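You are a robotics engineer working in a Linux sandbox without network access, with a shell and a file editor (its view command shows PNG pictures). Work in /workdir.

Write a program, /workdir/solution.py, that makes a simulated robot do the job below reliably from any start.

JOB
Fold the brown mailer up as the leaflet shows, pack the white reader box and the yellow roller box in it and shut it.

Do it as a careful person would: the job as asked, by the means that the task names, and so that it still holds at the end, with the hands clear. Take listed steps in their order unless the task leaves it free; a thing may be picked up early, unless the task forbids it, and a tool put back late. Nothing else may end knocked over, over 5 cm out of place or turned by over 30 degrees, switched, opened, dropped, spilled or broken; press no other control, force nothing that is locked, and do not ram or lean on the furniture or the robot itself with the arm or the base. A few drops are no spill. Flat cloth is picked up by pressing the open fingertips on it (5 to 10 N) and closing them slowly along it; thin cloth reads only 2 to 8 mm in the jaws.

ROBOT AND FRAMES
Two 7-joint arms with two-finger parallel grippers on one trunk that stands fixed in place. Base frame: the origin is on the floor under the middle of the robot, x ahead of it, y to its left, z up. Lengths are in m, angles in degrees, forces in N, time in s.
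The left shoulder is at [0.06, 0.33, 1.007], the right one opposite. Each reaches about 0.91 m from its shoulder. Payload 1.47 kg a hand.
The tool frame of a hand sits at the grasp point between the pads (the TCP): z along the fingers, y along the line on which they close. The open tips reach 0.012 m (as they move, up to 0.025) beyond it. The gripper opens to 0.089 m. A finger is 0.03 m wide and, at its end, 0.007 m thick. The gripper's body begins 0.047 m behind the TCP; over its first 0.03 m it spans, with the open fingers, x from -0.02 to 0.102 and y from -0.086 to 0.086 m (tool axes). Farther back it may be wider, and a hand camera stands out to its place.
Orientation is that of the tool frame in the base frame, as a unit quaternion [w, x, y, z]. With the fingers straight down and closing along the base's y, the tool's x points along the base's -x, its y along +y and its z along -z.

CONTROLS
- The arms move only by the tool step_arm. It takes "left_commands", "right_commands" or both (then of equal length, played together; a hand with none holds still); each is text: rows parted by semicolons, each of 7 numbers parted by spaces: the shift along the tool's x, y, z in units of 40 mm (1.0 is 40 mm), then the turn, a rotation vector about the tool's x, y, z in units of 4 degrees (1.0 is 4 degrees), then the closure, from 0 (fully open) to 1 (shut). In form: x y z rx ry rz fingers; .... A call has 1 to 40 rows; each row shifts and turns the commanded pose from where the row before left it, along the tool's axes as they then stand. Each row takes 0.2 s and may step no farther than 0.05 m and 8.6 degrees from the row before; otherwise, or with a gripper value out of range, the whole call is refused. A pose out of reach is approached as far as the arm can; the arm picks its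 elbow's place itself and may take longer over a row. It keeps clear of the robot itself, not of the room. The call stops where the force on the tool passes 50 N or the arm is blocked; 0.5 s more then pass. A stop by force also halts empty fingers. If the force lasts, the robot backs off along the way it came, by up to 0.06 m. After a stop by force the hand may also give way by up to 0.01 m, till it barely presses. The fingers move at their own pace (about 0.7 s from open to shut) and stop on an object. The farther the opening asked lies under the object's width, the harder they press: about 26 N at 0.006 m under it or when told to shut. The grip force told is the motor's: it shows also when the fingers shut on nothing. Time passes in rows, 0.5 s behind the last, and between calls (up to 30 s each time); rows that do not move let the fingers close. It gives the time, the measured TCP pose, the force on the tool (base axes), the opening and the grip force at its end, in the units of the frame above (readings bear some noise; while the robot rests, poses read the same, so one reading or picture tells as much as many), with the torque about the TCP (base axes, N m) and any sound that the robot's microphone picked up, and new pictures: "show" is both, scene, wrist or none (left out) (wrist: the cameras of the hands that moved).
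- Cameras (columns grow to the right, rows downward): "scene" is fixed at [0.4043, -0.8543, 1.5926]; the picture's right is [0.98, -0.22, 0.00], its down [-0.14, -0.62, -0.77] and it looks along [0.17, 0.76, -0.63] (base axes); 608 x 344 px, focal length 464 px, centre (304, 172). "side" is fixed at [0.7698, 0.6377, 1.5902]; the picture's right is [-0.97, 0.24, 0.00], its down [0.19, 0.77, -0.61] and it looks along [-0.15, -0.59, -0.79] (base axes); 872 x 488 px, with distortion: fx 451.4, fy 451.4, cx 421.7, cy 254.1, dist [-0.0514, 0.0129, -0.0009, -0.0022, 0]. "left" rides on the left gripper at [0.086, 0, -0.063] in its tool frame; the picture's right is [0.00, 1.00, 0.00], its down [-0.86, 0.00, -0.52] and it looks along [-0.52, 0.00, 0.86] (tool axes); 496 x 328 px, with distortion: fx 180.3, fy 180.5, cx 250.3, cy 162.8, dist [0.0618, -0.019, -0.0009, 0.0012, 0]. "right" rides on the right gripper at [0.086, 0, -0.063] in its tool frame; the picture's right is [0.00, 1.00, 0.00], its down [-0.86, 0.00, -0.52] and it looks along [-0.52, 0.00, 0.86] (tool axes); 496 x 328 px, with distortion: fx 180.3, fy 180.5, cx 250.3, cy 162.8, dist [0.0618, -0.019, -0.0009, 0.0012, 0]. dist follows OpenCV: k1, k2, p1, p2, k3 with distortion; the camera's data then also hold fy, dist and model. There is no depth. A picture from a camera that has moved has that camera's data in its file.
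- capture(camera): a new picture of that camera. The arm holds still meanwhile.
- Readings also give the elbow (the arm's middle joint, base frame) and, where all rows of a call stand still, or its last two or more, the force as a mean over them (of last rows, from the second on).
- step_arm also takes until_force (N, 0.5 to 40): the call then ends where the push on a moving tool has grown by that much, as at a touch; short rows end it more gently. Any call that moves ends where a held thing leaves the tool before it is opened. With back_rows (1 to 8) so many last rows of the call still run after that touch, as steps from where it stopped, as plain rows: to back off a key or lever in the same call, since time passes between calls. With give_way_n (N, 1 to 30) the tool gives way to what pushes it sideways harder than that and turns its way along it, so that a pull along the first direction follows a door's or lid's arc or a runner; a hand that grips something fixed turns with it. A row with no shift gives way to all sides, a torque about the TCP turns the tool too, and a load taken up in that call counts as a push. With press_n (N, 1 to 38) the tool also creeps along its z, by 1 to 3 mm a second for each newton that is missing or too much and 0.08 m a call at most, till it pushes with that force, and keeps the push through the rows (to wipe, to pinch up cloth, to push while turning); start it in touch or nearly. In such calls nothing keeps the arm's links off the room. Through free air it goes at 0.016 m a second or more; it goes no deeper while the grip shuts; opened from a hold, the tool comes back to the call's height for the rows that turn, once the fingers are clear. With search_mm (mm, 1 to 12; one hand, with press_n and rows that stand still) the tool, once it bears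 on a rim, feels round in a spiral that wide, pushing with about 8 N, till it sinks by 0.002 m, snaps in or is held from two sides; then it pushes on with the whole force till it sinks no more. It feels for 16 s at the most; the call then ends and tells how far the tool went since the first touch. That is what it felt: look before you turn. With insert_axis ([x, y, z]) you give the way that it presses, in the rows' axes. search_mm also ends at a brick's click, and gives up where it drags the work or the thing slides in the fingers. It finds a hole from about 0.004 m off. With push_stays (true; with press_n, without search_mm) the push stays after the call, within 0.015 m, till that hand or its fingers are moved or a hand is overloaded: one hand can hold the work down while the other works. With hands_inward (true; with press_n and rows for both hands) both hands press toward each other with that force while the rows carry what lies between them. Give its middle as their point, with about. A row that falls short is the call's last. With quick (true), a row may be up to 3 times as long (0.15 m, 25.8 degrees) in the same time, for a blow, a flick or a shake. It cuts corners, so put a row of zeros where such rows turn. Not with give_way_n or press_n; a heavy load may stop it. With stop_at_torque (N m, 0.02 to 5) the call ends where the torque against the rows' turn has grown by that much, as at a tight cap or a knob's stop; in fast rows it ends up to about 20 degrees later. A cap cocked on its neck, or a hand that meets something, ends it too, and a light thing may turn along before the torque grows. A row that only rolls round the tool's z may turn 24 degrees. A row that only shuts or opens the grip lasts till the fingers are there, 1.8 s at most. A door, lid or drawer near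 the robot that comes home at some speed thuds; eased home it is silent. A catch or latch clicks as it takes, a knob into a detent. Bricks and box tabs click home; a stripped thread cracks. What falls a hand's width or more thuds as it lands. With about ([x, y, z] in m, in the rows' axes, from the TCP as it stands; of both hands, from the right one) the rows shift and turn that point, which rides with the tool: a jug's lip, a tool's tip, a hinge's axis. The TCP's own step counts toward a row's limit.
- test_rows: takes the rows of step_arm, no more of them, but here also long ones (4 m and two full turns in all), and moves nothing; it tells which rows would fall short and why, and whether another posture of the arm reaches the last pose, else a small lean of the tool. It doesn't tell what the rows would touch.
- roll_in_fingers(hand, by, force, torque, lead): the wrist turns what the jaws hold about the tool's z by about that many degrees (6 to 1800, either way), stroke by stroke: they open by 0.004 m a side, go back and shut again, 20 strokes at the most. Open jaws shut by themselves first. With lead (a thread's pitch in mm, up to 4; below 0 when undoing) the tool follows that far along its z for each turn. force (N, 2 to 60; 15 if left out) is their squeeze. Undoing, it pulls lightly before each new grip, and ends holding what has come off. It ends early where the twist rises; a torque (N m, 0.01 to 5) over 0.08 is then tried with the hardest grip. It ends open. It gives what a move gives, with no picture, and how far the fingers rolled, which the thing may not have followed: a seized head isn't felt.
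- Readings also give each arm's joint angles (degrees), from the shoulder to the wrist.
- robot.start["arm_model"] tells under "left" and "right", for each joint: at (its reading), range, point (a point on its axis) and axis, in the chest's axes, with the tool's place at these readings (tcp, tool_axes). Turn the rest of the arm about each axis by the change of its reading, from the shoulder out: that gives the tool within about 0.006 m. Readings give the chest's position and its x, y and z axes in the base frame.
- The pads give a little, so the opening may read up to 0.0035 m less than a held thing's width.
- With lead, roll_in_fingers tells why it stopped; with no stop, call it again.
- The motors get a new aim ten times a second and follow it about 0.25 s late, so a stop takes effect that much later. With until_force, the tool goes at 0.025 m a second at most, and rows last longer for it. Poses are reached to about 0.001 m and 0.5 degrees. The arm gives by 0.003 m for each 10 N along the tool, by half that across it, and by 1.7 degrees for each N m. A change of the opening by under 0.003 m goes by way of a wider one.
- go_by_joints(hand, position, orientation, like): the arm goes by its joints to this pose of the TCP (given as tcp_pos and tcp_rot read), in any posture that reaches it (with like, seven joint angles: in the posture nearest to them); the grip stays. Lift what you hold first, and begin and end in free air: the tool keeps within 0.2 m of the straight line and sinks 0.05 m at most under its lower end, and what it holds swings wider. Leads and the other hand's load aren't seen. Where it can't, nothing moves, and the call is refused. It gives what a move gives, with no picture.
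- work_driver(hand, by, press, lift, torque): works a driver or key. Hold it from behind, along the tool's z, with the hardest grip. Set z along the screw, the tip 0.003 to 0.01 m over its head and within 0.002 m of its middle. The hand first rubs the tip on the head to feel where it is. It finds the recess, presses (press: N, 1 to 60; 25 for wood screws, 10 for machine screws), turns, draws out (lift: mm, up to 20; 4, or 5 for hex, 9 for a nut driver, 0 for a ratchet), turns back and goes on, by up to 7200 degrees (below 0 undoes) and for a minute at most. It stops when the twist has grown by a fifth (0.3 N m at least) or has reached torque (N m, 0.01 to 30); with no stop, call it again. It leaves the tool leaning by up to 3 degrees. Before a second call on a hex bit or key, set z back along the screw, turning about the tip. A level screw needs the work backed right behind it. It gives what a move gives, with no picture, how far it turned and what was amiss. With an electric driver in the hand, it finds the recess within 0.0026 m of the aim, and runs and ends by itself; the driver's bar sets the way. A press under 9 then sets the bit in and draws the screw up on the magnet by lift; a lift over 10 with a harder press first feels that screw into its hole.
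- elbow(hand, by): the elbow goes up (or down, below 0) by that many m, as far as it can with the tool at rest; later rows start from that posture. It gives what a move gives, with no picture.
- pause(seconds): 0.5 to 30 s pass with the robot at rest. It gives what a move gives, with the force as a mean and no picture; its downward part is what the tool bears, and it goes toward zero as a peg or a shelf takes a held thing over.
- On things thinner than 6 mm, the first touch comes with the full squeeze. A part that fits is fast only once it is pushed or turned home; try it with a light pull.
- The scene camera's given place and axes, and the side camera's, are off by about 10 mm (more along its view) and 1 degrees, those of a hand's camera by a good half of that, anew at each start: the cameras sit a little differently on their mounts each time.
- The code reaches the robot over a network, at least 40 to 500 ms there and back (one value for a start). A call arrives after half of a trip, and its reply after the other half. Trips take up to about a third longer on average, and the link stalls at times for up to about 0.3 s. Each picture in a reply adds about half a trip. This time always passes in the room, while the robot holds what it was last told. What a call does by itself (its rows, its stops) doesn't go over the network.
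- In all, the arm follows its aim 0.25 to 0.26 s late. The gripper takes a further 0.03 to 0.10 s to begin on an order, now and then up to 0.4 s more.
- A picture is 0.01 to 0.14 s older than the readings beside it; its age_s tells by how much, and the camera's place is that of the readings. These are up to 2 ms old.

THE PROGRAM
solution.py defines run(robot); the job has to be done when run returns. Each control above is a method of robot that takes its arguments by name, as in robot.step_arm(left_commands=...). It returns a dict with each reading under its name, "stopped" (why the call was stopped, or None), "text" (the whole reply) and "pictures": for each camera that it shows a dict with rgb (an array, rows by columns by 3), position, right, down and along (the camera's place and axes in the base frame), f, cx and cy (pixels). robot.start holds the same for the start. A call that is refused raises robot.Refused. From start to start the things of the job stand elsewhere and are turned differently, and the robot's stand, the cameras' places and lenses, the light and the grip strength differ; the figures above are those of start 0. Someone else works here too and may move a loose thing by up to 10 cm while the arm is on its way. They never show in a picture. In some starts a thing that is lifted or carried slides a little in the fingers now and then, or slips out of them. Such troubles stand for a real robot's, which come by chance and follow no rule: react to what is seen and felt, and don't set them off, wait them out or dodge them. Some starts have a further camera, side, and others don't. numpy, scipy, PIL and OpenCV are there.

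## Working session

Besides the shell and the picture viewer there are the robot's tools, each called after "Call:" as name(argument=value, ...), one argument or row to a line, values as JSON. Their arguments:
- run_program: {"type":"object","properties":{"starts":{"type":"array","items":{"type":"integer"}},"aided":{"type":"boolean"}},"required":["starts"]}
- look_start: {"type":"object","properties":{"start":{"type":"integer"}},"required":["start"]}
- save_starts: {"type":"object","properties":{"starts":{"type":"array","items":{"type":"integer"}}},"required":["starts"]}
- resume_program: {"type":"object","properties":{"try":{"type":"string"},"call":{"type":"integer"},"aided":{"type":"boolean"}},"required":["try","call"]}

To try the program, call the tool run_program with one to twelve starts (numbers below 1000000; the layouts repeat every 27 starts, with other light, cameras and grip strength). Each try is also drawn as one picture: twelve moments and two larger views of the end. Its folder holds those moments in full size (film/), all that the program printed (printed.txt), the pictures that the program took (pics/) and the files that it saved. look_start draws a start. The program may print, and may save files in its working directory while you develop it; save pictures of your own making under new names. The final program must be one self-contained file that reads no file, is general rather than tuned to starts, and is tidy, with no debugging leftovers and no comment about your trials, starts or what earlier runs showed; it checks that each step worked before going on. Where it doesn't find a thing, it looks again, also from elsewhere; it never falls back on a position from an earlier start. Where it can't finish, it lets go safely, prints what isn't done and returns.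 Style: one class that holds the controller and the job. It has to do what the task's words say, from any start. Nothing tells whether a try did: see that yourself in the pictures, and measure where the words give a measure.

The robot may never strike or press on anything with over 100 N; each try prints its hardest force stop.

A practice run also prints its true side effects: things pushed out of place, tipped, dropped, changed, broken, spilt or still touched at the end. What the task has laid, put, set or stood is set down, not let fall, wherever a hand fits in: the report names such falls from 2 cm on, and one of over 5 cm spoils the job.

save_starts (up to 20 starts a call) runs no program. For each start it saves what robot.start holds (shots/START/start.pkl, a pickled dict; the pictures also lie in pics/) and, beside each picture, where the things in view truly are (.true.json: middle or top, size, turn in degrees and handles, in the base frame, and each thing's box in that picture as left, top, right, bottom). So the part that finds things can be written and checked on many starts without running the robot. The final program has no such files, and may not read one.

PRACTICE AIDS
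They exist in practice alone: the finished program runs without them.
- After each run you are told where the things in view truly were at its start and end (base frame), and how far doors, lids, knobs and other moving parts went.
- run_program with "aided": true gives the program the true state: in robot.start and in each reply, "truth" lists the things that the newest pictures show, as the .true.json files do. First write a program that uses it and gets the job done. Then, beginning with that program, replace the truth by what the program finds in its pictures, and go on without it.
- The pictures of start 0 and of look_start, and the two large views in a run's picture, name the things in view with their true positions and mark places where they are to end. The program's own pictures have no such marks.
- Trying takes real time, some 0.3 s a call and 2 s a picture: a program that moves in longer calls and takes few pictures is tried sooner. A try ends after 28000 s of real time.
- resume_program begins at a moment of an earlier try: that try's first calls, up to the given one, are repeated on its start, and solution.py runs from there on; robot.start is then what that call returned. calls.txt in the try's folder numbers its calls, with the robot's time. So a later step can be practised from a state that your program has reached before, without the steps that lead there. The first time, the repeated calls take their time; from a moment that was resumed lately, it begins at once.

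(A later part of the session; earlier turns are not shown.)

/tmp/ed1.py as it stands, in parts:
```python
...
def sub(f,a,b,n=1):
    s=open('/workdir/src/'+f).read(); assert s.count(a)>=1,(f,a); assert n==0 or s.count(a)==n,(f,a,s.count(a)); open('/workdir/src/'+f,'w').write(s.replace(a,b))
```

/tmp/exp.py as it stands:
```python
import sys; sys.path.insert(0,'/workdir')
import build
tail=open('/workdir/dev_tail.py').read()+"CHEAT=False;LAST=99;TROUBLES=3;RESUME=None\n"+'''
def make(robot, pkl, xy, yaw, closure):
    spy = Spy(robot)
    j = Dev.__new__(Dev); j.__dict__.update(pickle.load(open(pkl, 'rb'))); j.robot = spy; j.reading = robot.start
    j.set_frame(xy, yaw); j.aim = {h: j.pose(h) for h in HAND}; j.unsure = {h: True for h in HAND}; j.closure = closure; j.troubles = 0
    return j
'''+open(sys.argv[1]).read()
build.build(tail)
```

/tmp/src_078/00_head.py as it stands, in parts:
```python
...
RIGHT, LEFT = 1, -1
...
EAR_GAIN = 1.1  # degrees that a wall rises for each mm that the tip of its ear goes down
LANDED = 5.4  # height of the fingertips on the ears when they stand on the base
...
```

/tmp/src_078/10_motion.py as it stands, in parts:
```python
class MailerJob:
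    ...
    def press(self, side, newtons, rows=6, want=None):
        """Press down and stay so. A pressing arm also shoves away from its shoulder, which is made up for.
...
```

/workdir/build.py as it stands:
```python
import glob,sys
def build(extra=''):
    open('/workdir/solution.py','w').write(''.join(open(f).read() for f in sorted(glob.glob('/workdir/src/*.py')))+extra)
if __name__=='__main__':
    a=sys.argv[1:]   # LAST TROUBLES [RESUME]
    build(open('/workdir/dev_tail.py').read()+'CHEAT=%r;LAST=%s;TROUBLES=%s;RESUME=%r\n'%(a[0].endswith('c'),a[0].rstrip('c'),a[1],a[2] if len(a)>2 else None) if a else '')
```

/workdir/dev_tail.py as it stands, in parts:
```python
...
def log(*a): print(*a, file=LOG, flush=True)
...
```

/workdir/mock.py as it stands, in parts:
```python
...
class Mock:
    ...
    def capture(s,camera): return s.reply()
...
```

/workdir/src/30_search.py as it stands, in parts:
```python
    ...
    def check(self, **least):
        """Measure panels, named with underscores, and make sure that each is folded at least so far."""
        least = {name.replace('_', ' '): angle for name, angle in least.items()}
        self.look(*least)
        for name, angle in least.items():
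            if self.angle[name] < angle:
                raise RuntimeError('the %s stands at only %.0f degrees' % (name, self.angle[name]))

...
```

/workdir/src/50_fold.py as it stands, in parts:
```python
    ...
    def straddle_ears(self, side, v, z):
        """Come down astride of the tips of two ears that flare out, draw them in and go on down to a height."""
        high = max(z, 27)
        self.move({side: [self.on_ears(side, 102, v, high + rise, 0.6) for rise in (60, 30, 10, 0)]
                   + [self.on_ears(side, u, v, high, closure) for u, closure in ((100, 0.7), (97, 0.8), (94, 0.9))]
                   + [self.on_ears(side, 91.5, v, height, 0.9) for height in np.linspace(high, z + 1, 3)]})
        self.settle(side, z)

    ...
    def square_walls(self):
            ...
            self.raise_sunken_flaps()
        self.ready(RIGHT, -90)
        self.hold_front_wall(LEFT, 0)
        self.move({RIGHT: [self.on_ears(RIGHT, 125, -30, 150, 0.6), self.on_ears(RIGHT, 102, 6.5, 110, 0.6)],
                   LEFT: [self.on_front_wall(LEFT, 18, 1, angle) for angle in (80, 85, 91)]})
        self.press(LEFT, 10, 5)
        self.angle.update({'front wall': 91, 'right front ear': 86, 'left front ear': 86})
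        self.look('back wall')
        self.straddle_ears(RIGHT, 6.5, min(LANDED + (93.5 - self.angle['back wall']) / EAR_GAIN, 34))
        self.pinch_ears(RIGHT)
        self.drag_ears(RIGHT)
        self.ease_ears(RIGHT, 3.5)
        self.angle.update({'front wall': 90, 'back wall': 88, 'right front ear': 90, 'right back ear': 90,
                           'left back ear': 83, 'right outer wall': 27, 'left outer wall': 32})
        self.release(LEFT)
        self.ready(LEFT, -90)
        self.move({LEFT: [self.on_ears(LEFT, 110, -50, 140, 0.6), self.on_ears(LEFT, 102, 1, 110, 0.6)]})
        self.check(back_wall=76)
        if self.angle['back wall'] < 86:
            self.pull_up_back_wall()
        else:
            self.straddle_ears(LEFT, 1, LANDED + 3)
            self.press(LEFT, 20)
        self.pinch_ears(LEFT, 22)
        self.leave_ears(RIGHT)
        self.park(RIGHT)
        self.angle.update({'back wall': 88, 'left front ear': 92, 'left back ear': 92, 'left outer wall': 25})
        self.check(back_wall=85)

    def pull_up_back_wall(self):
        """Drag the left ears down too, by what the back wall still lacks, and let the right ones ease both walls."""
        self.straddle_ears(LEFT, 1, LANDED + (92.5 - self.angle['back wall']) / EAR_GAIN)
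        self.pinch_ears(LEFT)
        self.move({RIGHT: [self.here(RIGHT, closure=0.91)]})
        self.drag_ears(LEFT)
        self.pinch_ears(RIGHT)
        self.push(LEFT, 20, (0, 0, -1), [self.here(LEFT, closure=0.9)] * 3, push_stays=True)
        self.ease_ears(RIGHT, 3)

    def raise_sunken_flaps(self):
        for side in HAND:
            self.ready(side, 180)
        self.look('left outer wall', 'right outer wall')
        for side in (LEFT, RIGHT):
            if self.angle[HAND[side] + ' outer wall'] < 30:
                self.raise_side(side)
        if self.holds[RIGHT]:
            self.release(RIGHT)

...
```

```bash
cd /workdir; python - <<'EOF'
import glob,re
for f in sorted(glob.glob('runs/0[6-8]*/log.txt')):
    L=open(f).read().split('\n')
    idx=[i for i,l in enumerate(L) if 'LOOK' in l and 'square_walls' in l or ('LOOK' in l and 'check' in l and re.search(r'\*bw',l) and any('square_walls' in k for k in L[max(0,i-3):i]))]
    out=[]
    for i in idx:
        m=re.search(r'\*bw(\d+)/(\d*)',L[i])
        if m: out.append(m.group(1)+'/'+m.group(2))
    g=[re.search(r'G(\d+),',l).group(1) for l in L if ' drag_ears' in l][:1]
    n=sum(' drag_ears' in l for l in L)
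    z=[re.search(r'R \[\s*\S+\s+\S+\s+([\d.]+)',l).group(1) for l in L if ' pinch_ears' in l][:1]
    if out: print(f[5:19],out,'grip',g,'drags',n,z)
EOF
cat > /tmp/e1.py <<'EOF'
def run(robot):
    print(robot.start['text'][:900])
    seen={}
    for c in ('scene','side','left','right'):
        try:
            t=robot.capture(camera=c).get('truth')
            for x in (t['things'] if isinstance(t, dict) else t or []): seen[x['name']]=x
        except Exception as e: print(c,e)
    print({n[13:]:round(x['now'],1) for n,x in seen.items() if 'now' in x and n.startswith('brown mailer')})
    m=seen.get('brown mailer'); print(m and (m['centre'],m['yaw'],m['tilt']))
EOF
python /tmp/exp.py /tmp/e1.py
```

```text
060_start31/lo ['64/62', '88/', '90/88', '65/64', '66/63', '90/88', '90/89'] grip ['25'] drags 4 ['32.']
060_start34/lo ['62/61', '90/', '91/90', '63/62'] grip ['26'] drags 3 ['33.6']
060_start36/lo ['63/', '89/', '90/89'] grip ['20'] drags 2 ['33.7']
060_start47/lo ['62/61', '87/', '90/88', '67/64', '88/87', '89/88'] grip ['25'] drags 5 ['34.6']
061_start27/lo ['63/', '64/62', '65/63'] grip ['26'] drags 12 ['32.7']
061_start31/lo ['62/61', '90/', '91/89'] grip ['25'] drags 1 ['33.9']
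061_start34/lo ['62/61', '90/', '91/90'] grip ['26'] drags 2 ['34.']
061_start37/lo ['63/62', '91/', '91/90'] grip ['26'] drags 2 ['33.1']
061_start53/lo ['61/61', '61/61', '91/88', '90/88'] grip ['25'] drags 7 ['34.2']
063_start27/lo ['63/62', '92/', '92/90'] grip ['25'] drags 7 ['34.']
063_start32/lo ['61/61', '91/89', '91/89'] grip ['25'] drags 5 ['34.5']
063_start39/lo ['61/61', '90/', '90/88'] grip ['21'] drags 4 ['33.9']
063_start42/lo ['61/62', '91/', '90/89'] grip ['25'] drags 6 ['34.3']
063_start43/lo ['59/60', '88/89', '90/89'] grip ['25'] drags 8 ['34.']
063_start45/lo ['62/61', '91/89', '91/90'] grip ['25'] drags 7 ['34.2']
063_start53/lo ['61/61', '91/90', '91/90'] grip ['26'] drags 6 ['34.9']
066_start1010/ ['61/61', '91/', '90/88'] grip ['24'] drags 6 ['33.5']
066_start1012/ ['61/61', '87/87', '88/87'] grip ['18'] drags 4 ['34.5']
066_start1016/ ['62/62', '90/', '90/89'] grip ['23'] drags 4 ['33.7']
066_start1017/ ['61/61', '89/87', '89/88'] grip ['25'] drags 5 ['33.7']
066_start1018/ ['60/60', '90/', '90/88'] grip ['25'] drags 5 ['34.']
066_start1020/ ['59/60', '89/', '90/89'] grip ['26'] drags 6 ['34.2']
066_start1021/ ['63/', '91/', '90/89'] grip ['25'] drags 4 ['33.1']
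066_start1022/ ['63/62', '90/89', '91/89'] grip ['25'] drags 5 ['33.6']
066_start1023/ ['61/60', '87/', '90/89'] grip ['22'] drags 5 ['34.']
066_start41/lo ['62/62', '90/', '92/90'] grip ['25'] drags 6 ['34.3']
067_start1000/ ['62/61', '89/', '90/89'] grip ['25'] drags 4 ['33.2']
067_start1001/ ['61/61', '90/88', '90/89'] grip ['25'] drags 6 ['34.3']
067_start1002/ ['61/61', '91/', '92/90'] grip ['24'] drags 6 ['34.3']
067_start1004/ ['61/61', '91/', '91/90'] grip ['25'] drags 5 ['34.1']
067_start1005/ ['62/62', '92/90', '91/90'] grip ['23'] drags 5 ['33.9']
067_start1007/ ['62/61', '90/', '92/90'] grip ['26'] drags 5 ['33.9']
067_start1008/ ['60/60', '90/', '91/90'] grip ['26'] drags 6 ['34.1']
067_start1016/ ['62/62', '88/', '89/87'] grip ['23'] drags 4 ['33.7']
067_start1019/ ['62/61', '91/', '91/90'] grip ['25'] drags 4 ['34.']
067_start1024/ ['60/61', '90/', '91/90'] grip ['25'] drags 5 ['33.9']
076_start2026/ ['62/62', '89/', '90/89'] grip ['20'] drags 4 ['34.5']
076_start2027/ ['61/60', '90/', '91/89'] grip ['25'] drags 4 ['34.4']
076_start2028/ ['60/61', '91/89', '91/90'] grip ['25'] drags 4 ['34.6']
076_start2031/ ['61/61', '89/88', '89/88'] grip ['25'] drags 4 ['34.4']
076_start2033/ ['61/61', '87/', '89/87'] grip ['25'] drags 4 ['34.1']
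076_start2034/ ['60/60', '87/', '89/88'] grip ['25'] drags 5 ['33.4']
076_start2036/ ['61/61', '91/89', '91/89'] grip ['24'] drags 4 ['34.5']
076_start2038/ ['63/62', '89/89', '91/90'] grip ['25'] drags 6 ['33.2']
076_start2039/ ['65/63', '90/', '90/89'] grip ['25'] drags 5 ['31.3']
076_start2042/ ['63/61', '89/', '89/87'] grip ['25'] drags 4 ['32.9']
078_start2040/ ['61/61', '90/', '90/89'] grip ['25'] drags 4 ['34.1']
078_start2043/ ['61/60', '89/88', '90/88'] grip ['25'] drags 6 ['34.']
078_start2044/ ['60/61', '91/', '91/90'] grip ['22'] drags 4 ['34.1']
078_start2046/ ['60/60', '88/88', '89/88'] grip ['24'] drags 4 ['34.4']
078_start2047/ ['61/60', '89/87', '89/88'] grip ['25'] drags 5 ['33.8']
078_start2048/ ['62/61', '91/89', '90/89'] grip ['25'] drags 5 ['35.']
078_start2049/ ['63/', '90/', '92/90'] grip ['25'] drags 7 ['32.9']
078_start2050/ ['63/63', '90/', '89/88'] grip ['17'] drags 3 ['33.']
078_start2051/ ['61/61', '91/89', '90/89'] grip ['25'] drags 7 ['34.5']
078_start2069/ ['63/', '91/', '92/90'] grip ['25'] drags 5 ['34.2']
082_start2997/ ['62/61', '91/', '91/89'] grip ['25'] drags 6 ['34.1']
082_start3002/ ['62/', '91/', '92/90'] grip ['24'] drags 8 ['34.6']
082_start3003/ ['61/61', '89/87', '89/87'] grip ['25'] drags 6 ['33.3']
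082_start3005/ ['61/60', '88/88', '90/89'] grip ['25'] drags 6 ['34.2']
082_start3006/ ['63/60', '88/', '89/89'] grip ['25'] drags 5 ['32.8']
082_start3007/ ['62/62', '90/88', '90/89'] grip ['19'] drags 4 ['34.5']
082_start3008/ ['62/62', '92/', '92/90'] grip ['25'] drags 5 ['34.']
082_start3009/ ['59/60', '88/', '89/88'] grip ['25'] drags 5 ['34.2']
082_start3010/ ['61/61', '87/86', '88/86'] grip ['17'] drags 4 ['34.2']
082_start3011/ ['65/60', '88/', '88/87'] grip ['25'] drags 5 ['31.']
```

Call:
resume_program(
  try="079_start3005",
  call=188,
  aided=true,
)

```text
start 3005: the program ran to its end; ended at 333 s after 4 calls; force stops 0; side effects: spares right front ear is still touched; spares right back ear is still touched; picture: runs/093_start3005/film.png
truly, at the start (base frame, m): brown mailer middle [0.346, -0.018, 0.741], turned -106.0 degrees; white reader box middle [0.62, -0.309, 0.749], turned -151.0 degrees; brown mailer inside top [0.349, -0.019, 0.743], turned -106.0 degrees; yellow roller box middle [0.616, 0.249, 0.749], turned 117.0 degrees; brown mailer left inner wall middle [0.4, 0.171, 0.741], turned to 0.0 degrees (shut 90.0, open 0.0); spare printer module middle [0.439, 0.268, 0.756], turned -81.0 degrees; brown mailer left wall top middle [0.39, 0.139, 0.741], turned to 0.0 degrees (shut 90.0, open 0.0); brown mailer left outer wall middle [0.381, 0.106, 0.741], turned to -0.0 degrees (shut 90.0, open 0.0); brown mailer left back ear middle [0.461, 0.074, 0.741], turned to 0.0 degrees (shut 90.0, open 0.0); brown mailer left front ear middle [0.296, 0.121, 0.741], turned to -0.0 degrees (shut 90.0, open 0.0); brown mailer left lid wing middle [0.542, 0.04, 0.741], turned to 0.0 degrees (shut 90.0, open 0.0);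 red keypad box middle [0.305, 0.319, 0.749], turned -91.0 degrees; green display box middle [0.356, -0.305, 0.749], turned -52.0 degrees; brown mailer right back ear middle [0.395, -0.157, 0.741], turned to 0.0 degrees (shut 90.0, open 0.0); blue battery middle [0.515, -0.232, 0.749], turned -92.0 degrees; brown mailer back wall middle [0.429, -0.042, 0.741], turned to -0.0 degrees (shut 90.0, open 0.0)
truly, at the end (base frame, m): brown mailer middle [0.382, -0.013, 0.744], turned -90.0 degrees; white reader box middle [0.62, -0.309, 0.749], turned -151.0 degrees; brown mailer inside top [0.386, -0.013, 0.745], turned -90.0 degrees; yellow roller box middle [0.616, 0.249, 0.749], turned 117.0 degrees; brown mailer right front ear middle [0.35, -0.108, 0.775], turned to 90.0 degrees (shut 90.0, open 0.0); brown mailer right outer wall middle [0.382, -0.138, 0.76], turned to 31.3 degrees (shut 90.0, open 0.0); brown mailer right back ear middle [0.416, -0.109, 0.773], turned to 90.1 degrees (shut 90.0, open 0.0); brown mailer right wall top middle [0.382, -0.167, 0.777], turned to 1.2 degrees (shut 90.0, open 0.0); brown mailer left lid wing middle [0.452, 0.096, 0.857], turned to -1.0 degrees (shut 90.0, open 0.0); brown mailer right inner wall middle [0.383, -0.195, 0.796], turned to 1.2 degrees (shut 90.0, open 0.0); brown mailer left front ear middle [0.351, 0.086, 0.775], turned to 78.9 degrees (shut 90.0, open 0.0); brown mailer left back ear middle [0.418, 0.088, 0.773], turned to 74.6 degrees (shut 90.0, open 0.0); brown mailer front wall middle [0.326, -0.013, 0.776], turned to 88.6 degrees (shut 90.0, open 0.0); brown mailer right lid wing middle [0.451, -0.123, 0.857], turned to 0.2 degrees (shut 90.0, open 0.0); brown mailer back wall middle [0.441, -0.014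, 0.772], turned to 86.5 degrees (shut 90.0, open 0.0); brown mailer left wall top middle [0.384, 0.144, 0.769], turned to 1.1 degrees (shut 90.0, open 0.0)
truly, parts that move: brown mailer left inner wall turns from 90 (shut) to 0 (open) degrees: 0 at the start, 0 to 7.4 on the way, 1.2 at the end; brown mailer left wall top turns from 90 (shut) to 0 (open) degrees: 0 at the start, -0.2 to 8.3 on the way, 1.1 at the end; brown mailer left outer wall turns from 90 (shut) to 0 (open) degrees: -0 at the start, -0.2 to 90.8 on the way, 13 at the end; brown mailer left back ear turns from 90 (shut) to 0 (open) degrees: 0 at the start, -4.9 to 146.5 on the way, 74.6 at the end; brown mailer left front ear turns from 90 (shut) to 0 (open) degrees: -0 at the start, -15.9 to 147.9 on the way, 78.9 at the end; brown mailer left lid wing turns from 90 (shut) to 0 (open) degrees: 0 at the start, -1 to 0.9 on the way, -1 at the end; brown mailer right back ear turns from 90 (shut) to 0 (open) degrees: 0 at the start, -4.9 to 147.8 on the way, 90.1 at the end; brown mailer back wall turns from 90 (shut) to 0 (open) degrees: -0 at the start, -0 to 139.8 on the way, 86.5 at the end
clock: 331.8
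left_tcp_pos: [0.3777, 0.0882, 0.8733]
left_tcp_rot: [0.077, 0.0, 0.997, 0.002]
left_force: [0.3, 1.1, -0.6]
left_moment: [0.05, -0.01, 0.02]
left_opening: 0.0359
left_grip_force: 0.0
left_joint angles: [34.1, -9.5, 5.4, 146.0, -8.2, 37.0, -134.3]
left_elbow: [0.059, 0.3222, 1.3054]
right_tcp_pos: [0.3786, -0.1082, 0.7756]
right_tcp_rot: [0.071, -0.001, 0.997, -0.001]
right_force: [-0.6, 0.4, 0.6]
right_moment: [0.01, -0.07, -0.04]
right_opening: 0.0032
right_grip_force: 25.6
right_joint angles: [29.3, 4.9, 5.4, 151.1, -17.0, 18.1, -129.4]
right_elbow: [0.1265, -0.2872, 1.294]
left joints allow a turn about the tool's z of: [40.0, -360.0]
chest position: [-0.0002, 0.0001, 1.007]
chest axes: [[1.0, 0.0, 0.0001], [0.0, 1.0, 0.0], [-0.0001, 0.0, 1.0]]
{'right front ear': 90.0, 'right outer wall': 31.3, 'right back ear': 90.1, 'right wall top': 1.2, 'left lid wing': -1.0, 'right inner wall': 1.2, 'left front ear': 78.9, 'left back ear': 74.6, 'front wall': 88.6, 'right lid wing': 0.2, 'back wall': 86.5, 'left wall top': 1.1}
([0.382, -0.013, 0.744], -90.0, 2)
```

```bash
cd /workdir; cat build.py; sed -n 50,80p dev_tail.py; grep -n "def check" -A16 src/20_vision.py
```

```text
import glob,sys
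def build(extra=''):
    open('/workdir/solution.py','w').write(''.join(open(f).read() for f in sorted(glob.glob('/workdir/src/*.py')))+extra)
if __name__=='__main__':
    a=sys.argv[1:]   # LAST TROUBLES [RESUME]
    build(open('/workdir/dev_tail.py').read()+'CHEAT=%r;LAST=%s;TROUBLES=%s;RESUME=%r\n'%(a[0].endswith('c'),a[0].rstrip('c'),a[1],a[2] if len(a)>2 else None) if a else '')
                for n in T:
                    if abs(s.angle[n] - T[n]) > 6: s.angle[n] = T[n]
    def find_box(s, n, v):
        b = super().find_box(n, v); t = s.robot.T.get(n, {}); log('  BOX', n, b, t.get('centre'), t.get('yaw')); return b
    def choose_grasp(s, b):
        r = super().choose_grasp(b); log('  GRASP', r); return r
    def plan_route(s, b, e):
        r = super().plan_route(b, e); log('  ROUTE', e, r[0], r[-1], len(r)); pickle.dump((b, e, r, s.state(), s.mount), open('route.pkl', 'wb')); return r
    def attempt(s, what, *a):
        i = [x[0] for x in s.stages()].index(what)
        if i < s.first: return True
        if i > LAST: raise Quit
        log('== STAGE', i, what, s.reading['clock'])
        pickle.dump({k: v for k, v in s.__dict__.items() if k not in ('robot', 'reading')} | dict(first=i), open('stage%d.pkl' % i, 'wb'))
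        return super().attempt(what, *a)
    def let_go(s):
        log('== TROUBLE', repr(sys.exc_info()[1])); s.troubles += 1
        if s.troubles > TROUBLES: raise Quit
        super().let_go()
def run(robot):
    spy = Spy(robot)
    if RESUME:
        j = Dev.__new__(Dev); j.__dict__.update(pickle.load(open(RESUME, 'rb'))); j.robot = spy; j.reading = robot.start
        if getattr(j, 'fresh', 0): j.aim = {h: j.pose(h) for h in HAND}; MailerJob.let_go(j)
    else:
        j = Dev(spy); j.first = 0
    j.troubles = 0
    try: j.run()
    except Quit: print('quit at', j.reading['clock'])
```

```bash
cd /workdir; cp -r src /tmp/src_082; cat > /tmp/c1.py <<'EOF'
exec(open('/tmp/ed1.py').read())
s=open('/workdir/src/50_fold.py').read()
a=s.index("    def pull_up_back_wall(self):"); b=s.index("    def raise_sunken_flaps(self):")
s=s[:a]+s[b:]
open('/workdir/src/50_fold.py','w').write(s)
sub('50_fold.py',"""        self.check(back_wall=76)
        if self.angle['back wall'] < 86:
            self.pull_up_back_wall()
        else:
            self.straddle_ears(LEFT, 1, LANDED + 3)
            self.press(LEFT, 20)
""","""        self.check(back_wall=80)
        self.straddle_ears(LEFT, 1, LANDED + 3)
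        self.press(LEFT, 20)
""")
sub('50_fold.py',"self.check(back_wall=85)","self.check(back_wall=80)")
sub('50_fold.py',"/ EAR_GAIN, 34))","/ EAR_GAIN, 34) - 3.5)")
EOF
python /tmp/c1.py; python build.py 10 1; grep -n "def check" -A14 src/*.py | head -50
```

```text
src/30_search.py:56:    def check(self, **least):
src/30_search.py-57-        """Measure panels, named with underscores, and make sure that each is folded at least so far."""
src/30_search.py-58-        least = {name.replace('_', ' '): angle for name, angle in least.items()}
src/30_search.py-59-        self.look(*least)
src/30_search.py-60-        for name, angle in least.items():
src/30_search.py-61-            if self.angle[name] < angle:
src/30_search.py-62-                raise RuntimeError('the %s stands at only %.0f degrees' % (name, self.angle[name]))
src/30_search.py-63-
src/30_search.py-64-    def survey(self):
src/30_search.py-65-        """Look at the bench from four sides. Finds the flat blank, and by it how the cameras sit on their mounts."""
src/30_search.py-66-        for middle, rise in (((450, 0), 0), ((480, 0), 50), ((450, 120), 30), ((450, -120), 30)):
src/30_search.py-67-            self.set_frame(middle, -90)
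src/30_search.py-68-            views = []
src/30_search.py-69-            for u, v, z, camera in ((170, 20, 300, -90), (170, 120, 300, -180), (130, 60, 250, 90), (110, 60, 190, 0)):
src/30_search.py-70-                stations = {side: self.at((u, v, z + rise), downward(camera), side=side) for side in HAND}
--
src/50_fold.py:49:    def check_grip(self, side, what, least=1.2, most=6.5):
src/50_fold.py-50-        if not least < self.opening(side) < most:
src/50_fold.py-51-            raise RuntimeError('the %s hand does not hold the %s' % (HAND[side], what))
src/50_fold.py-52-
src/50_fold.py-53-    def hold_flat(self, point, axes, closure, newtons, want=None):
src/50_fold.py-54-        """Pin the card to the bench with both fingertips of the left hand."""
src/50_fold.py-55-        height = 6.5 + 15 * abs(axes[2, 0]) + (JAWS * (1 - closure) / 2 + 4.6) * abs(axes[2, 1])
src/50_fold.py-56-        self.move({LEFT: [self.at((*point, height + rise), axes, closure) for rise in (60, 40, 25, 12, 5, 0)]})
src/50_fold.py-57-        self.press(LEFT, newtons, 8, want)
src/50_fold.py-58-        self.holds[LEFT], self.angle['base'] = 'flat', 0
src/50_fold.py-59-
src/50_fold.py-60-    def on_front_wall(self, side, radius, closure, angle=75, tipped=0):
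src/50_fold.py-61-        """Waypoint astride of the front wall at an angle, with the base tipped up about the back crease."""
src/50_fold.py-62-        grip = self.at((50, -WALL_V - radius * cosd(angle), HINGE_Z + radius * sind(angle)),
src/50_fold.py-63-                       downward(0, 90 - angle, -90), closure, side=side)
```

Call:
run_program(
  starts=[3005,3010,3011,3003,3008],
  aided=true,
)

```text
start 3005: the program ran to its end; ended at 401 s after 231 calls; force stops 0; side effects: none; picture: runs/094_start3005/film.png
truly, at the start (base frame, m): brown mailer middle [0.346, -0.018, 0.741], turned -106.0 degrees; white reader box middle [0.62, -0.309, 0.749], turned -151.0 degrees; brown mailer inside top [0.349, -0.019, 0.743], turned -106.0 degrees; yellow roller box middle [0.616, 0.249, 0.749], turned 117.0 degrees; brown mailer left inner wall middle [0.4, 0.171, 0.741], turned to 0.0 degrees (shut 90.0, open 0.0); spare printer module middle [0.439, 0.268, 0.756], turned -81.0 degrees; brown mailer left wall top middle [0.39, 0.139, 0.741], turned to 0.0 degrees (shut 90.0, open 0.0); brown mailer left outer wall middle [0.381, 0.106, 0.741], turned to -0.0 degrees (shut 90.0, open 0.0); brown mailer left back ear middle [0.461, 0.074, 0.741], turned to 0.0 degrees (shut 90.0, open 0.0); brown mailer left front ear middle [0.296, 0.121, 0.741], turned to -0.0 degrees (shut 90.0, open 0.0); brown mailer left lid wing middle [0.542, 0.04, 0.741], turned to 0.0 degrees (shut 90.0, open 0.0); red keypad box middle [0.305, 0.319, 0.749], turned -91.0 degrees; green display box middle [0.356, -0.305, 0.749], turned -52.0 degrees; brown mailer right back ear middle [0.395, -0.157, 0.741], turned to 0.0 degrees (shut 90.0, open 0.0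); blue battery middle [0.515, -0.232, 0.749], turned -92.0 degrees; brown mailer back wall middle [0.429, -0.042, 0.741], turned to -0.0 degrees (shut 90.0, open 0.0)
truly, at the end (base frame, m): brown mailer middle [0.386, -0.008, 0.741], turned -89.0 degrees; white reader box middle [0.62, -0.309, 0.749], turned -151.0 degrees; brown mailer inside top [0.39, -0.008, 0.743], turned -89.0 degrees; yellow roller box middle [0.616, 0.249, 0.749], turned 117.0 degrees; brown mailer left lid wing middle [0.451, 0.102, 0.858], turned to 0.7 degrees (shut 90.0, open 0.0); brown mailer right lid wing middle [0.453, -0.117, 0.858], turned to 0.1 degrees (shut 90.0, open 0.0); brown mailer left wall top middle [0.384, 0.087, 0.803], turned to 80.5 degrees (shut 90.0, open 0.0); brown mailer right wall top middle [0.387, -0.103, 0.803], turned to 82.7 degrees (shut 90.0, open 0.0); brown mailer tuck flap middle [0.459, -0.007, 0.938], turned to -0.0 degrees (shut 90.0, open 0.0); brown mailer left outer wall middle [0.384, 0.09, 0.772], turned to 89.6 degrees (shut 90.0, open 0.0); brown mailer right outer wall middle [0.387, -0.107, 0.772], turned to 89.6 degrees (shut 90.0, open 0.0); brown mailer left front ear middle [0.353, 0.087, 0.771], turned to 89.5 degrees (shut 90.0, open 0.0); brown mailer left inner wall middle [0.384, 0.083, 0.774], turned to 98.8 degrees (shut 90.0, open 0.0); brown mailer right inner wall middle [0.387, -0.099, 0.773], turned to 96.6 degrees (shut 90.0, open 0.0); brown mailer left back ear middle [0.419, 0.087, 0.773], turned to 89.5 degrees (shut 90.0, open 0.0); brown mailer right back ear middle [0.421, -0.103, 0.773], turned to 89.5 degrees (shut 90.0, open 0.0)
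truly, parts that move: brown mailer left inner wall turns from 90 (shut) to 0 (open) degrees: 0 at the start, 0 to 109.2 on the way, 98.8 at the end; brown mailer left wall top turns from 90 (shut) to 0 (open) degrees: 0 at the start, -0.1 to 94.5 on the way, 80.5 at the end; brown mailer left outer wall turns from 90 (shut) to 0 (open) degrees: -0 at the start, -0 to 91.5 on the way, 89.6 at the end; brown mailer left back ear turns from 90 (shut) to 0 (open) degrees: 0 at the start, -4.7 to 148.1 on the way, 89.5 at the end; brown mailer left front ear turns from 90 (shut) to 0 (open) degrees: -0 at the start, -16.9 to 147.2 on the way, 89.5 at the end; brown mailer left lid wing turns from 90 (shut) to 0 (open) degrees: 0 at the start, 0 to 0.9 on the way, 0.7 at the end; brown mailer right back ear turns from 90 (shut) to 0 (open) degrees: 0 at the start, -4.7 to 146.8 on the way, 89.5 at the end; brown mailer back wall turns from 90 (shut) to 0 (open) degrees: -0 at the start, -0.1 to 139.6 on the way, 84.9 at the end
quit at 401.1

start 3010: the program ran to its end; ended at 386 s after 226 calls; force stops 0; side effects: none; picture: runs/094_start3010/film.png
truly, at the start (base frame, m): brown mailer middle [0.469, 0.032, 0.742], turned -121.0 degrees; white reader box middle [0.608, -0.239, 0.749], turned 18.0 degrees; brown mailer inside top [0.473, 0.03, 0.743], turned -121.0 degrees; yellow roller box middle [0.616, 0.311, 0.749], turned 131.0 degrees; brown mailer right back ear middle [0.481, -0.115, 0.742], turned to -0.0 degrees (shut 90.0, open 0.0); brown mailer left front ear middle [0.457, 0.178, 0.742], turned to -0.0 degrees (shut 90.0, open 0.0); brown mailer right inner wall middle [0.368, -0.137, 0.742], turned to -0.0 degrees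 (shut 90.0, open 0.0); brown mailer right wall top middle [0.385, -0.108, 0.742], turned to -0.0 degrees (shut 90.0, open 0.0); red keypad box middle [0.401, 0.239, 0.749], turned -71.0 degrees; brown mailer right outer wall middle [0.403, -0.079, 0.742], turned to 0.0 degrees (shut 90.0, open 0.0); spare printer module middle [0.503, 0.299, 0.756], turned -77.0 degrees; brown mailer left outer wall middle [0.536, 0.142, 0.742], turned to 0.0 degrees (shut 90.0, open 0.0); brown mailer left wall top middle [0.553, 0.171, 0.742], turned to -0.0 degrees (shut 90.0, open 0.0); brown mailer right lid wing middle [0.561, -0.151, 0.742], turned to -0.0 degrees (shut 90.0, open 0.0); brown mailer left inner wall middle [0.57, 0.2, 0.742], turned to -0.0 degrees (shut 90.0, open 0.0); brown mailer front wall middle [0.395, 0.076, 0.742], turned to -0.0 degrees (shut 90.0, open 0.0)
truly, at the end (base frame, m): brown mailer middle [0.43, -0.054, 0.741], turned -92.0 degrees; white reader box middle [0.608, -0.239, 0.749], turned 18.0 degrees; brown mailer inside top [0.434, -0.054, 0.743], turned -92.0 degrees; yellow roller box middle [0.616, 0.311, 0.749], turned 131.0 degrees; brown mailer right lid wing middle [0.495, -0.165, 0.858], turned to 0.2 degrees (shut 90.0, open 0.0); brown mailer left lid wing middle [0.501, 0.054, 0.858], turned to 0.8 degrees (shut 90.0, open 0.0); brown mailer right wall top middle [0.428, -0.149, 0.803], turned to 83.1 degrees (shut 90.0, open 0.0); brown mailer left wall top middle [0.433, 0.042, 0.803], turned to 80.9 degrees (shut 90.0, open 0.0); brown mailer right outer wall middle [0.428, -0.152, 0.772], turned to 89.6 degrees (shut 90.0, open 0.0); brown mailer tuck flap middle [0.506, -0.056, 0.938], turned to 0.0 degrees (shut 90.0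, open 0.0); brown mailer right front ear middle [0.396, -0.148, 0.771], turned to 89.5 degrees (shut 90.0, open 0.0); brown mailer left front ear middle [0.401, 0.042, 0.771], turned to 89.5 degrees (shut 90.0, open 0.0); brown mailer left outer wall middle [0.433, 0.045, 0.772], turned to 89.6 degrees (shut 90.0, open 0.0); brown mailer right inner wall middle [0.428, -0.145, 0.773], turned to 96.1 degrees (shut 90.0, open 0.0); brown mailer left inner wall middle [0.433, 0.038, 0.774], turned to 98.3 degrees (shut 90.0, open 0.0); brown mailer left back ear middle [0.468, 0.04, 0.773], turned to 89.5 degrees (shut 90.0, open 0.0)
truly, parts that move: brown mailer right back ear turns from 90 (shut) to 0 (open) degrees: -0 at the start, -4.8 to 147 on the way, 89.5 at the end; brown mailer left front ear turns from 90 (shut) to 0 (open) degrees: -0 at the start, -17.5 to 148.2 on the way, 89.5 at the end; brown mailer right inner wall turns from 90 (shut) to 0 (open) degrees: -0 at the start, -0 to 109.4 on the way, 96.1 at the end; brown mailer right wall top turns from 90 (shut) to 0 (open) degrees: -0 at the start, -0 to 98.9 on the way, 83.1 at the end; brown mailer right outer wall turns from 90 (shut) to 0 (open) degrees: 0 at the start, 0 to 90.6 on the way, 89.6 at the end; brown mailer left outer wall turns from 90 (shut) to 0 (open) degrees: 0 at the start, -0.4 to 90.4 on the way, 89.6 at the end; brown mailer left wall top turns from 90 (shut) to 0 (open) degrees: -0 at the start, -0.2 to 92.2 on the way, 80.9 at the end; brown mailer right lid wing turns from 90 (shut) to 0 (open) degrees: -0 at the start, -0 to 0.2 on the way, 0.2 at the end
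quit at 385.9

start 3011: the program ran to its end; ended at 92 s after 62 calls; force stops 2, the hardest at 50 N; side effects: spares is still touched; picture: runs/094_start3011/film.png
truly, at the start (base frame, m): brown mailer middle [0.469, -0.015, 0.741], turned -110.0 degrees; white reader box middle [0.589, -0.269, 0.749], turned -141.0 degrees; brown mailer inside top [0.472, -0.016, 0.743], turned -110.0 degrees; yellow roller box middle [0.705, 0.291, 0.749], turned -120.0 degrees; brown mailer right lid wing middle [0.595, -0.176, 0.741], turned to 0.0 degrees (shut 90.0, open 0.0); brown mailer right back ear middle [0.509, -0.157, 0.741], turned to 0.0 degrees (shut 90.0, open 0.0); blue battery middle [0.585, -0.372, 0.749], turned -95.0 degrees; green display box middle [0.433, -0.33, 0.749], turned -118.0 degrees; brown mailer right inner wall middle [0.403, -0.2, 0.741], turned to 0.0 degrees (shut 90.0, open 0.0); brown mailer right wall top middle [0.414, -0.168, 0.741], turned to 0.0 degrees (shut 90.0, open 0.0); brown mailer right outer wall middle [0.425, -0.136, 0.741], turned to -0.0 degrees (shut 90.0, open 0.0); red keypad box middle [0.445, 0.287, 0.749], turned -59.0 degrees; brown mailer lid middle [0.631, -0.073, 0.741], turned to -0.0 degrees (shut 90.0, open 0.0); brown mailer back wall middle [0.551, -0.044, 0.741], turned to -0.0 degrees (shut 90.0, open 0.0); brown mailer left front ear middle [0.428, 0.127, 0.741], turned to -0.0 degrees (shut 90.0, open 0.0); brown mailer left inner wall middle [0.534, 0.17, 0.741], turned to 0.0 degrees (shut 90.0, open 0.0)
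truly, at the end (base frame, m): brown mailer middle [0.482, -0.025, 0.741], turned -88.0 degrees; white reader box middle [0.589, -0.269, 0.749], turned -141.0 degrees; brown mailer inside top [0.486, -0.024, 0.743], turned -88.0 degrees; yellow roller box middle [0.705, 0.291, 0.749], turned -120.0 degrees; brown mailer front wall middle [0.396, -0.027, 0.742], turned to 1.0 degrees (shut 90.0, open 0.0); brown mailer back wall middle [0.569, -0.022, 0.742], turned to 0.0 degrees (shut 90.0, open 0.0); brown mailer right front ear middle [0.401, -0.147, 0.742], turned to 0.1 degrees (shut 90.0, open 0.0); brown mailer left outer wall middle [0.478, 0.104, 0.742], turned to 0.3 degrees (shut 90.0, open 0.0); brown mailer left back ear middle [0.564, 0.098, 0.742], turned to 0.1 degrees (shut 90.0, open 0.0); brown mailer right outer wall middle [0.487, -0.153, 0.742], turned to 0.5 degrees (shut 90.0, open 0.0); brown mailer lid middle [0.655, -0.019, 0.742], turned to -0.1 degrees (shut 90.0, open 0.0); brown mailer right back ear middle [0.572, -0.141, 0.742], turned to 0.3 degrees (shut 90.0, open 0.0); brown mailer left wall top middle [0.477, 0.138, 0.742], turned to -0.0 degrees (shut 90.0, open 0.0); brown mailer left front ear middle [0.393, 0.092, 0.742], turned to 0.0 degrees (shut 90.0, open 0.0); brown mailer left lid wing middle [0.652, 0.091, 0.742], turned to 0.0 degrees (shut 90.0, open 0.0); brown mailer right wall top middle [0.488, -0.187, 0.742], turned to -0.0 degrees (shut 90.0, open 0.0)
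truly, parts that move: brown mailer right lid wing turns from 90 (shut) to 0 (open) degrees: 0 at the start, 0 to 0 on the way, -0 at the end; brown mailer right back ear turns from 90 (shut) to 0 (open) degrees: 0 at the start, 0 to 0.3 on the way, 0.3 at the end; brown mailer right inner wall turns from 90 (shut) to 0 (open) degrees: 0 at the start, 0 to 0 on the way, 0 at the end; brown mailer right wall top turns from 90 (shut) to 0 (open) degrees: 0 at the start, 0 to 0 on the way, -0 at the end; brown mailer right outer wall turns from 90 (shut) to 0 (open) degrees: -0 at the start, -0 to 0.5 on the way, 0.5 at the end; brown mailer lid turns from 90 (shut) to 0 (open) degrees: -0 at the start, -0.1 to -0 on the way, -0.1 at the end; brown mailer back wall turns from 90 (shut) to 0 (open) degrees: -0 at the start, -0 to 0.1 on the way, 0 at the end; brown mailer left front ear turns from 90 (shut) to 0 (open) degrees: -0 at the start, -0 to -0 on the way, 0 at the end
Trying to fold up the front wall: the arm was stopped: stopped in row 3 (left hand): the force on the tool passed its limit at 50 N (the readings are from after the stop); the commanded pose is now the measured one
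Trying to fold up the front wall: the arm was stopped: stopped in row 3 (left hand): the force on the tool passed its limit at 50 N (the readings are from after the stop); the commanded pose is now the measured one
quit at 91.7

start 3003: the program ran to its end; ended at 408 s after 232 calls; force stops 0; side effects: none; picture: runs/094_start3003/film.png
truly, at the start (base frame, m): brown mailer middle [0.41, 0.093, 0.741], turned -71.0 degrees; white reader box middle [0.678, -0.098, 0.749], turned -18.0 degrees; brown mailer inside top [0.414, 0.095, 0.743], turned -71.0 degrees; yellow roller box middle [0.63, 0.405, 0.749], turned -56.0 degrees; brown mailer right wall top middle [0.462, -0.061, 0.741], turned to 0.0 degrees (shut 90.0, open 0.0); brown mailer right inner wall middle [0.473, -0.092, 0.741], turned to 0.0 degrees (shut 90.0, open 0.0); brown mailer right outer wall middle [0.451, -0.029, 0.741], turned to -0.0 degrees (shut 90.0, open 0.0); brown mailer right front ear middle [0.367, -0.048, 0.741], turned to -0.0 degrees (shut 90.0, open 0.0); red keypad box middle [0.426, 0.408, 0.749], turned -116.0 degrees; spare printer module middle [0.53, 0.42, 0.756], turned -56.0 degrees; brown mailer right back ear middle [0.53, 0.007, 0.741], turned to 0.0 degrees (shut 90.0, open 0.0); brown mailer left back ear middle [0.453, 0.234, 0.741], turned to 0.0 degrees (shut 90.0, open 0.0); brown mailer left lid wing middle [0.539, 0.253, 0.741], turned to 0.0 degrees (shut 90.0, open 0.0); brown mailer left inner wall middle [0.347, 0.279, 0.741], turned to 0.0 degrees (shut 90.0, open 0.0); blue battery middle [0.512, -0.257, 0.749], turned -95.0 degrees; brown mailer left wall top middle [0.358, 0.248, 0.741], turned to 0.0 degrees (shut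 90.0, open 0.0)
truly, at the end (base frame, m): brown mailer middle [0.435, 0.072, 0.741], turned -91.0 degrees; white reader box middle [0.678, -0.098, 0.749], turned -18.0 degrees; brown mailer inside top [0.439, 0.072, 0.743], turned -91.0 degrees; yellow roller box middle [0.63, 0.405, 0.749], turned -56.0 degrees; brown mailer right lid wing middle [0.496, -0.038, 0.858], turned to 0.2 degrees (shut 90.0, open 0.0); brown mailer left lid wing middle [0.5, 0.18, 0.858], turned to 0.6 degrees (shut 90.0, open 0.0); brown mailer left wall top middle [0.436, 0.167, 0.803], turned to 81.1 degrees (shut 90.0, open 0.0); brown mailer right wall top middle [0.433, -0.023, 0.803], turned to 83.3 degrees (shut 90.0, open 0.0); brown mailer tuck flap middle [0.504, 0.071, 0.939], turned to -0.1 degrees (shut 90.0, open 0.0); brown mailer left outer wall middle [0.436, 0.171, 0.772], turned to 89.6 degrees (shut 90.0, open 0.0); brown mailer right outer wall middle [0.433, -0.026, 0.772], turned to 89.6 degrees (shut 90.0, open 0.0); brown mailer left front ear middle [0.405, 0.168, 0.77], turned to 89.5 degrees (shut 90.0, open 0.0); brown mailer right front ear middle [0.402, -0.022, 0.77], turned to 89.5 degrees (shut 90.0, open 0.0); brown mailer left inner wall middle [0.436, 0.164, 0.774], turned to 98.1 degrees (shut 90.0, open 0.0); brown mailer right inner wall middle [0.433, -0.019, 0.773], turned to 95.9 degrees (shut 90.0, open 0.0); brown mailer right back ear middle [0.466, -0.024, 0.772], turned to 89.5 degrees (shut 90.0, open 0.0)
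truly, parts that move: brown mailer right wall top turns from 90 (shut) to 0 (open) degrees: 0 at the start, 0 to 98.8 on the way, 83.3 at the end; brown mailer right inner wall turns from 90 (shut) to 0 (open) degrees: 0 at the start, 0 to 107.5 on the way, 95.9 at the end; brown mailer right outer wall turns from 90 (shut) to 0 (open) degrees: -0 at the start, -0 to 91.2 on the way, 89.6 at the end; brown mailer right front ear turns from 90 (shut) to 0 (open) degrees: -0 at the start, -14.2 to 142.9 on the way, 89.5 at the end; brown mailer right back ear turns from 90 (shut) to 0 (open) degrees: 0 at the start, -4.4 to 147.4 on the way, 89.5 at the end; brown mailer left back ear turns from 90 (shut) to 0 (open) degrees: 0 at the start, -4.5 to 146.6 on the way, 89.5 at the end; brown mailer left lid wing turns from 90 (shut) to 0 (open) degrees: 0 at the start, 0 to 0.8 on the way, 0.6 at the end; brown mailer left inner wall turns from 90 (shut) to 0 (open) degrees: 0 at the start, 0 to 109.5 on the way, 98.1 at the end
quit at 408.1

start 3008: the program ran to its end; ended at 455 s after 229 calls; force stops 0; side effects: none; picture: runs/094_start3008/film.png
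truly, at the start (base frame, m): brown mailer middle [0.515, 0.021, 0.741], turned -70.0 degrees; white reader box middle [0.763, -0.197, 0.749], turned 150.0 degrees; brown mailer inside top [0.518, 0.022, 0.743], turned -70.0 degrees; yellow roller box middle [0.7, 0.283, 0.749], turned -122.0 degrees; red keypad box middle [0.458, 0.33, 0.749], turned -98.0 degrees; brown mailer left inner wall middle [0.447, 0.205, 0.741], turned to 0.0 degrees (shut 90.0, open 0.0); brown mailer left wall top middle [0.458, 0.174, 0.741], turned to 0.0 degrees (shut 90.0, open 0.0); brown mailer left outer wall middle [0.47, 0.142, 0.741], turned to -0.0 degrees (shut 90.0, open 0.0); brown mailer left back ear middle [0.553, 0.163, 0.741], turned to 0.0 degrees (shut 90.0, open 0.0); spare printer module middle [0.605, 0.331, 0.756], turned -66.0 degrees; brown mailer left front ear middle [0.393, 0.104, 0.741], turned to -0.0 degrees (shut 90.0, open 0.0); brown mailer left lid wing middle [0.639, 0.183, 0.741], turned to 0.0 degrees (shut 90.0, open 0.0); brown mailer back wall middle [0.596, 0.051, 0.741], turned to -0.0 degrees (shut 90.0, open 0.0); brown mailer front wall middle [0.433, -0.009, 0.741], turned to 0.0 degrees (shut 90.0, open 0.0); brown mailer lid middle [0.676, 0.08, 0.741], turned to -0.0 degrees (shut 90.0, open 0.0)
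truly, at the end (base frame, m): brown mailer middle [0.495, 0.015, 0.741], turned -92.0 degrees; white reader box middle [0.763, -0.197, 0.749], turned 150.0 degrees; brown mailer inside top [0.499, 0.015, 0.743], turned -92.0 degrees; yellow roller box middle [0.7, 0.283, 0.749], turned -122.0 degrees; brown mailer right lid wing middle [0.553, -0.096, 0.858], turned to 0.2 degrees (shut 90.0, open 0.0); brown mailer left lid wing middle [0.559, 0.123, 0.858], turned to 0.7 degrees (shut 90.0, open 0.0); brown mailer right wall top middle [0.492, -0.08, 0.803], turned to 81.2 degrees (shut 90.0, open 0.0); brown mailer left wall top middle [0.497, 0.11, 0.803], turned to 81.6 degrees (shut 90.0, open 0.0); brown mailer tuck flap middle [0.559, 0.013, 0.939], turned to -0.0 degrees (shut 90.0, open 0.0); brown mailer right outer wall middle [0.492, -0.083, 0.772], turned to 89.6 degrees (shut 90.0, open 0.0); brown mailer left outer wall middle [0.498, 0.113, 0.772], turned to 89.6 degrees (shut 90.0, open 0.0); brown mailer left front ear middle [0.466, 0.111, 0.77], turned to 89.5 degrees (shut 90.0, open 0.0); brown mailer right front ear middle [0.461, -0.079, 0.77], turned to 89.5 degrees (shut 90.0, open 0.0); brown mailer right inner wall middle [0.492, -0.076, 0.774], turned to 98.0 degrees (shut 90.0, open 0.0); brown mailer left inner wall middle [0.497, 0.106, 0.774], turned to 97.6 degrees (shut 90.0, open 0.0); brown mailer right back ear middle [0.525, -0.081, 0.772], turned to 89.5 degrees (shut 90.0, open 0.0)
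truly, parts that move: brown mailer left inner wall turns from 90 (shut) to 0 (open) degrees: 0 at the start, 0 to 109.6 on the way, 97.6 at the end; brown mailer left wall top turns from 90 (shut) to 0 (open) degrees: 0 at the start, -0.2 to 98.7 on the way, 81.6 at the end; brown mailer left outer wall turns from 90 (shut) to 0 (open) degrees: -0 at the start, -0.1 to 90.5 on the way, 89.6 at the end; brown mailer left back ear turns from 90 (shut) to 0 (open) degrees: 0 at the start, -4.6 to 147.7 on the way, 89.5 at the end; brown mailer left front ear turns from 90 (shut) to 0 (open) degrees: -0 at the start, -14.8 to 147.7 on the way, 89.5 at the end; brown mailer left lid wing turns from 90 (shut) to 0 (open) degrees: 0 at the start, 0 to 0.9 on the way, 0.7 at the end; brown mailer back wall turns from 90 (shut) to 0 (open) degrees: -0 at the start, -0 to 139.4 on the way, 87.4 at the end; brown mailer front wall turns from 90 (shut) to 0 (open) degrees: 0 at the start, 0 to 142.9 on the way, 90.7 at the end
quit at 455.3
```

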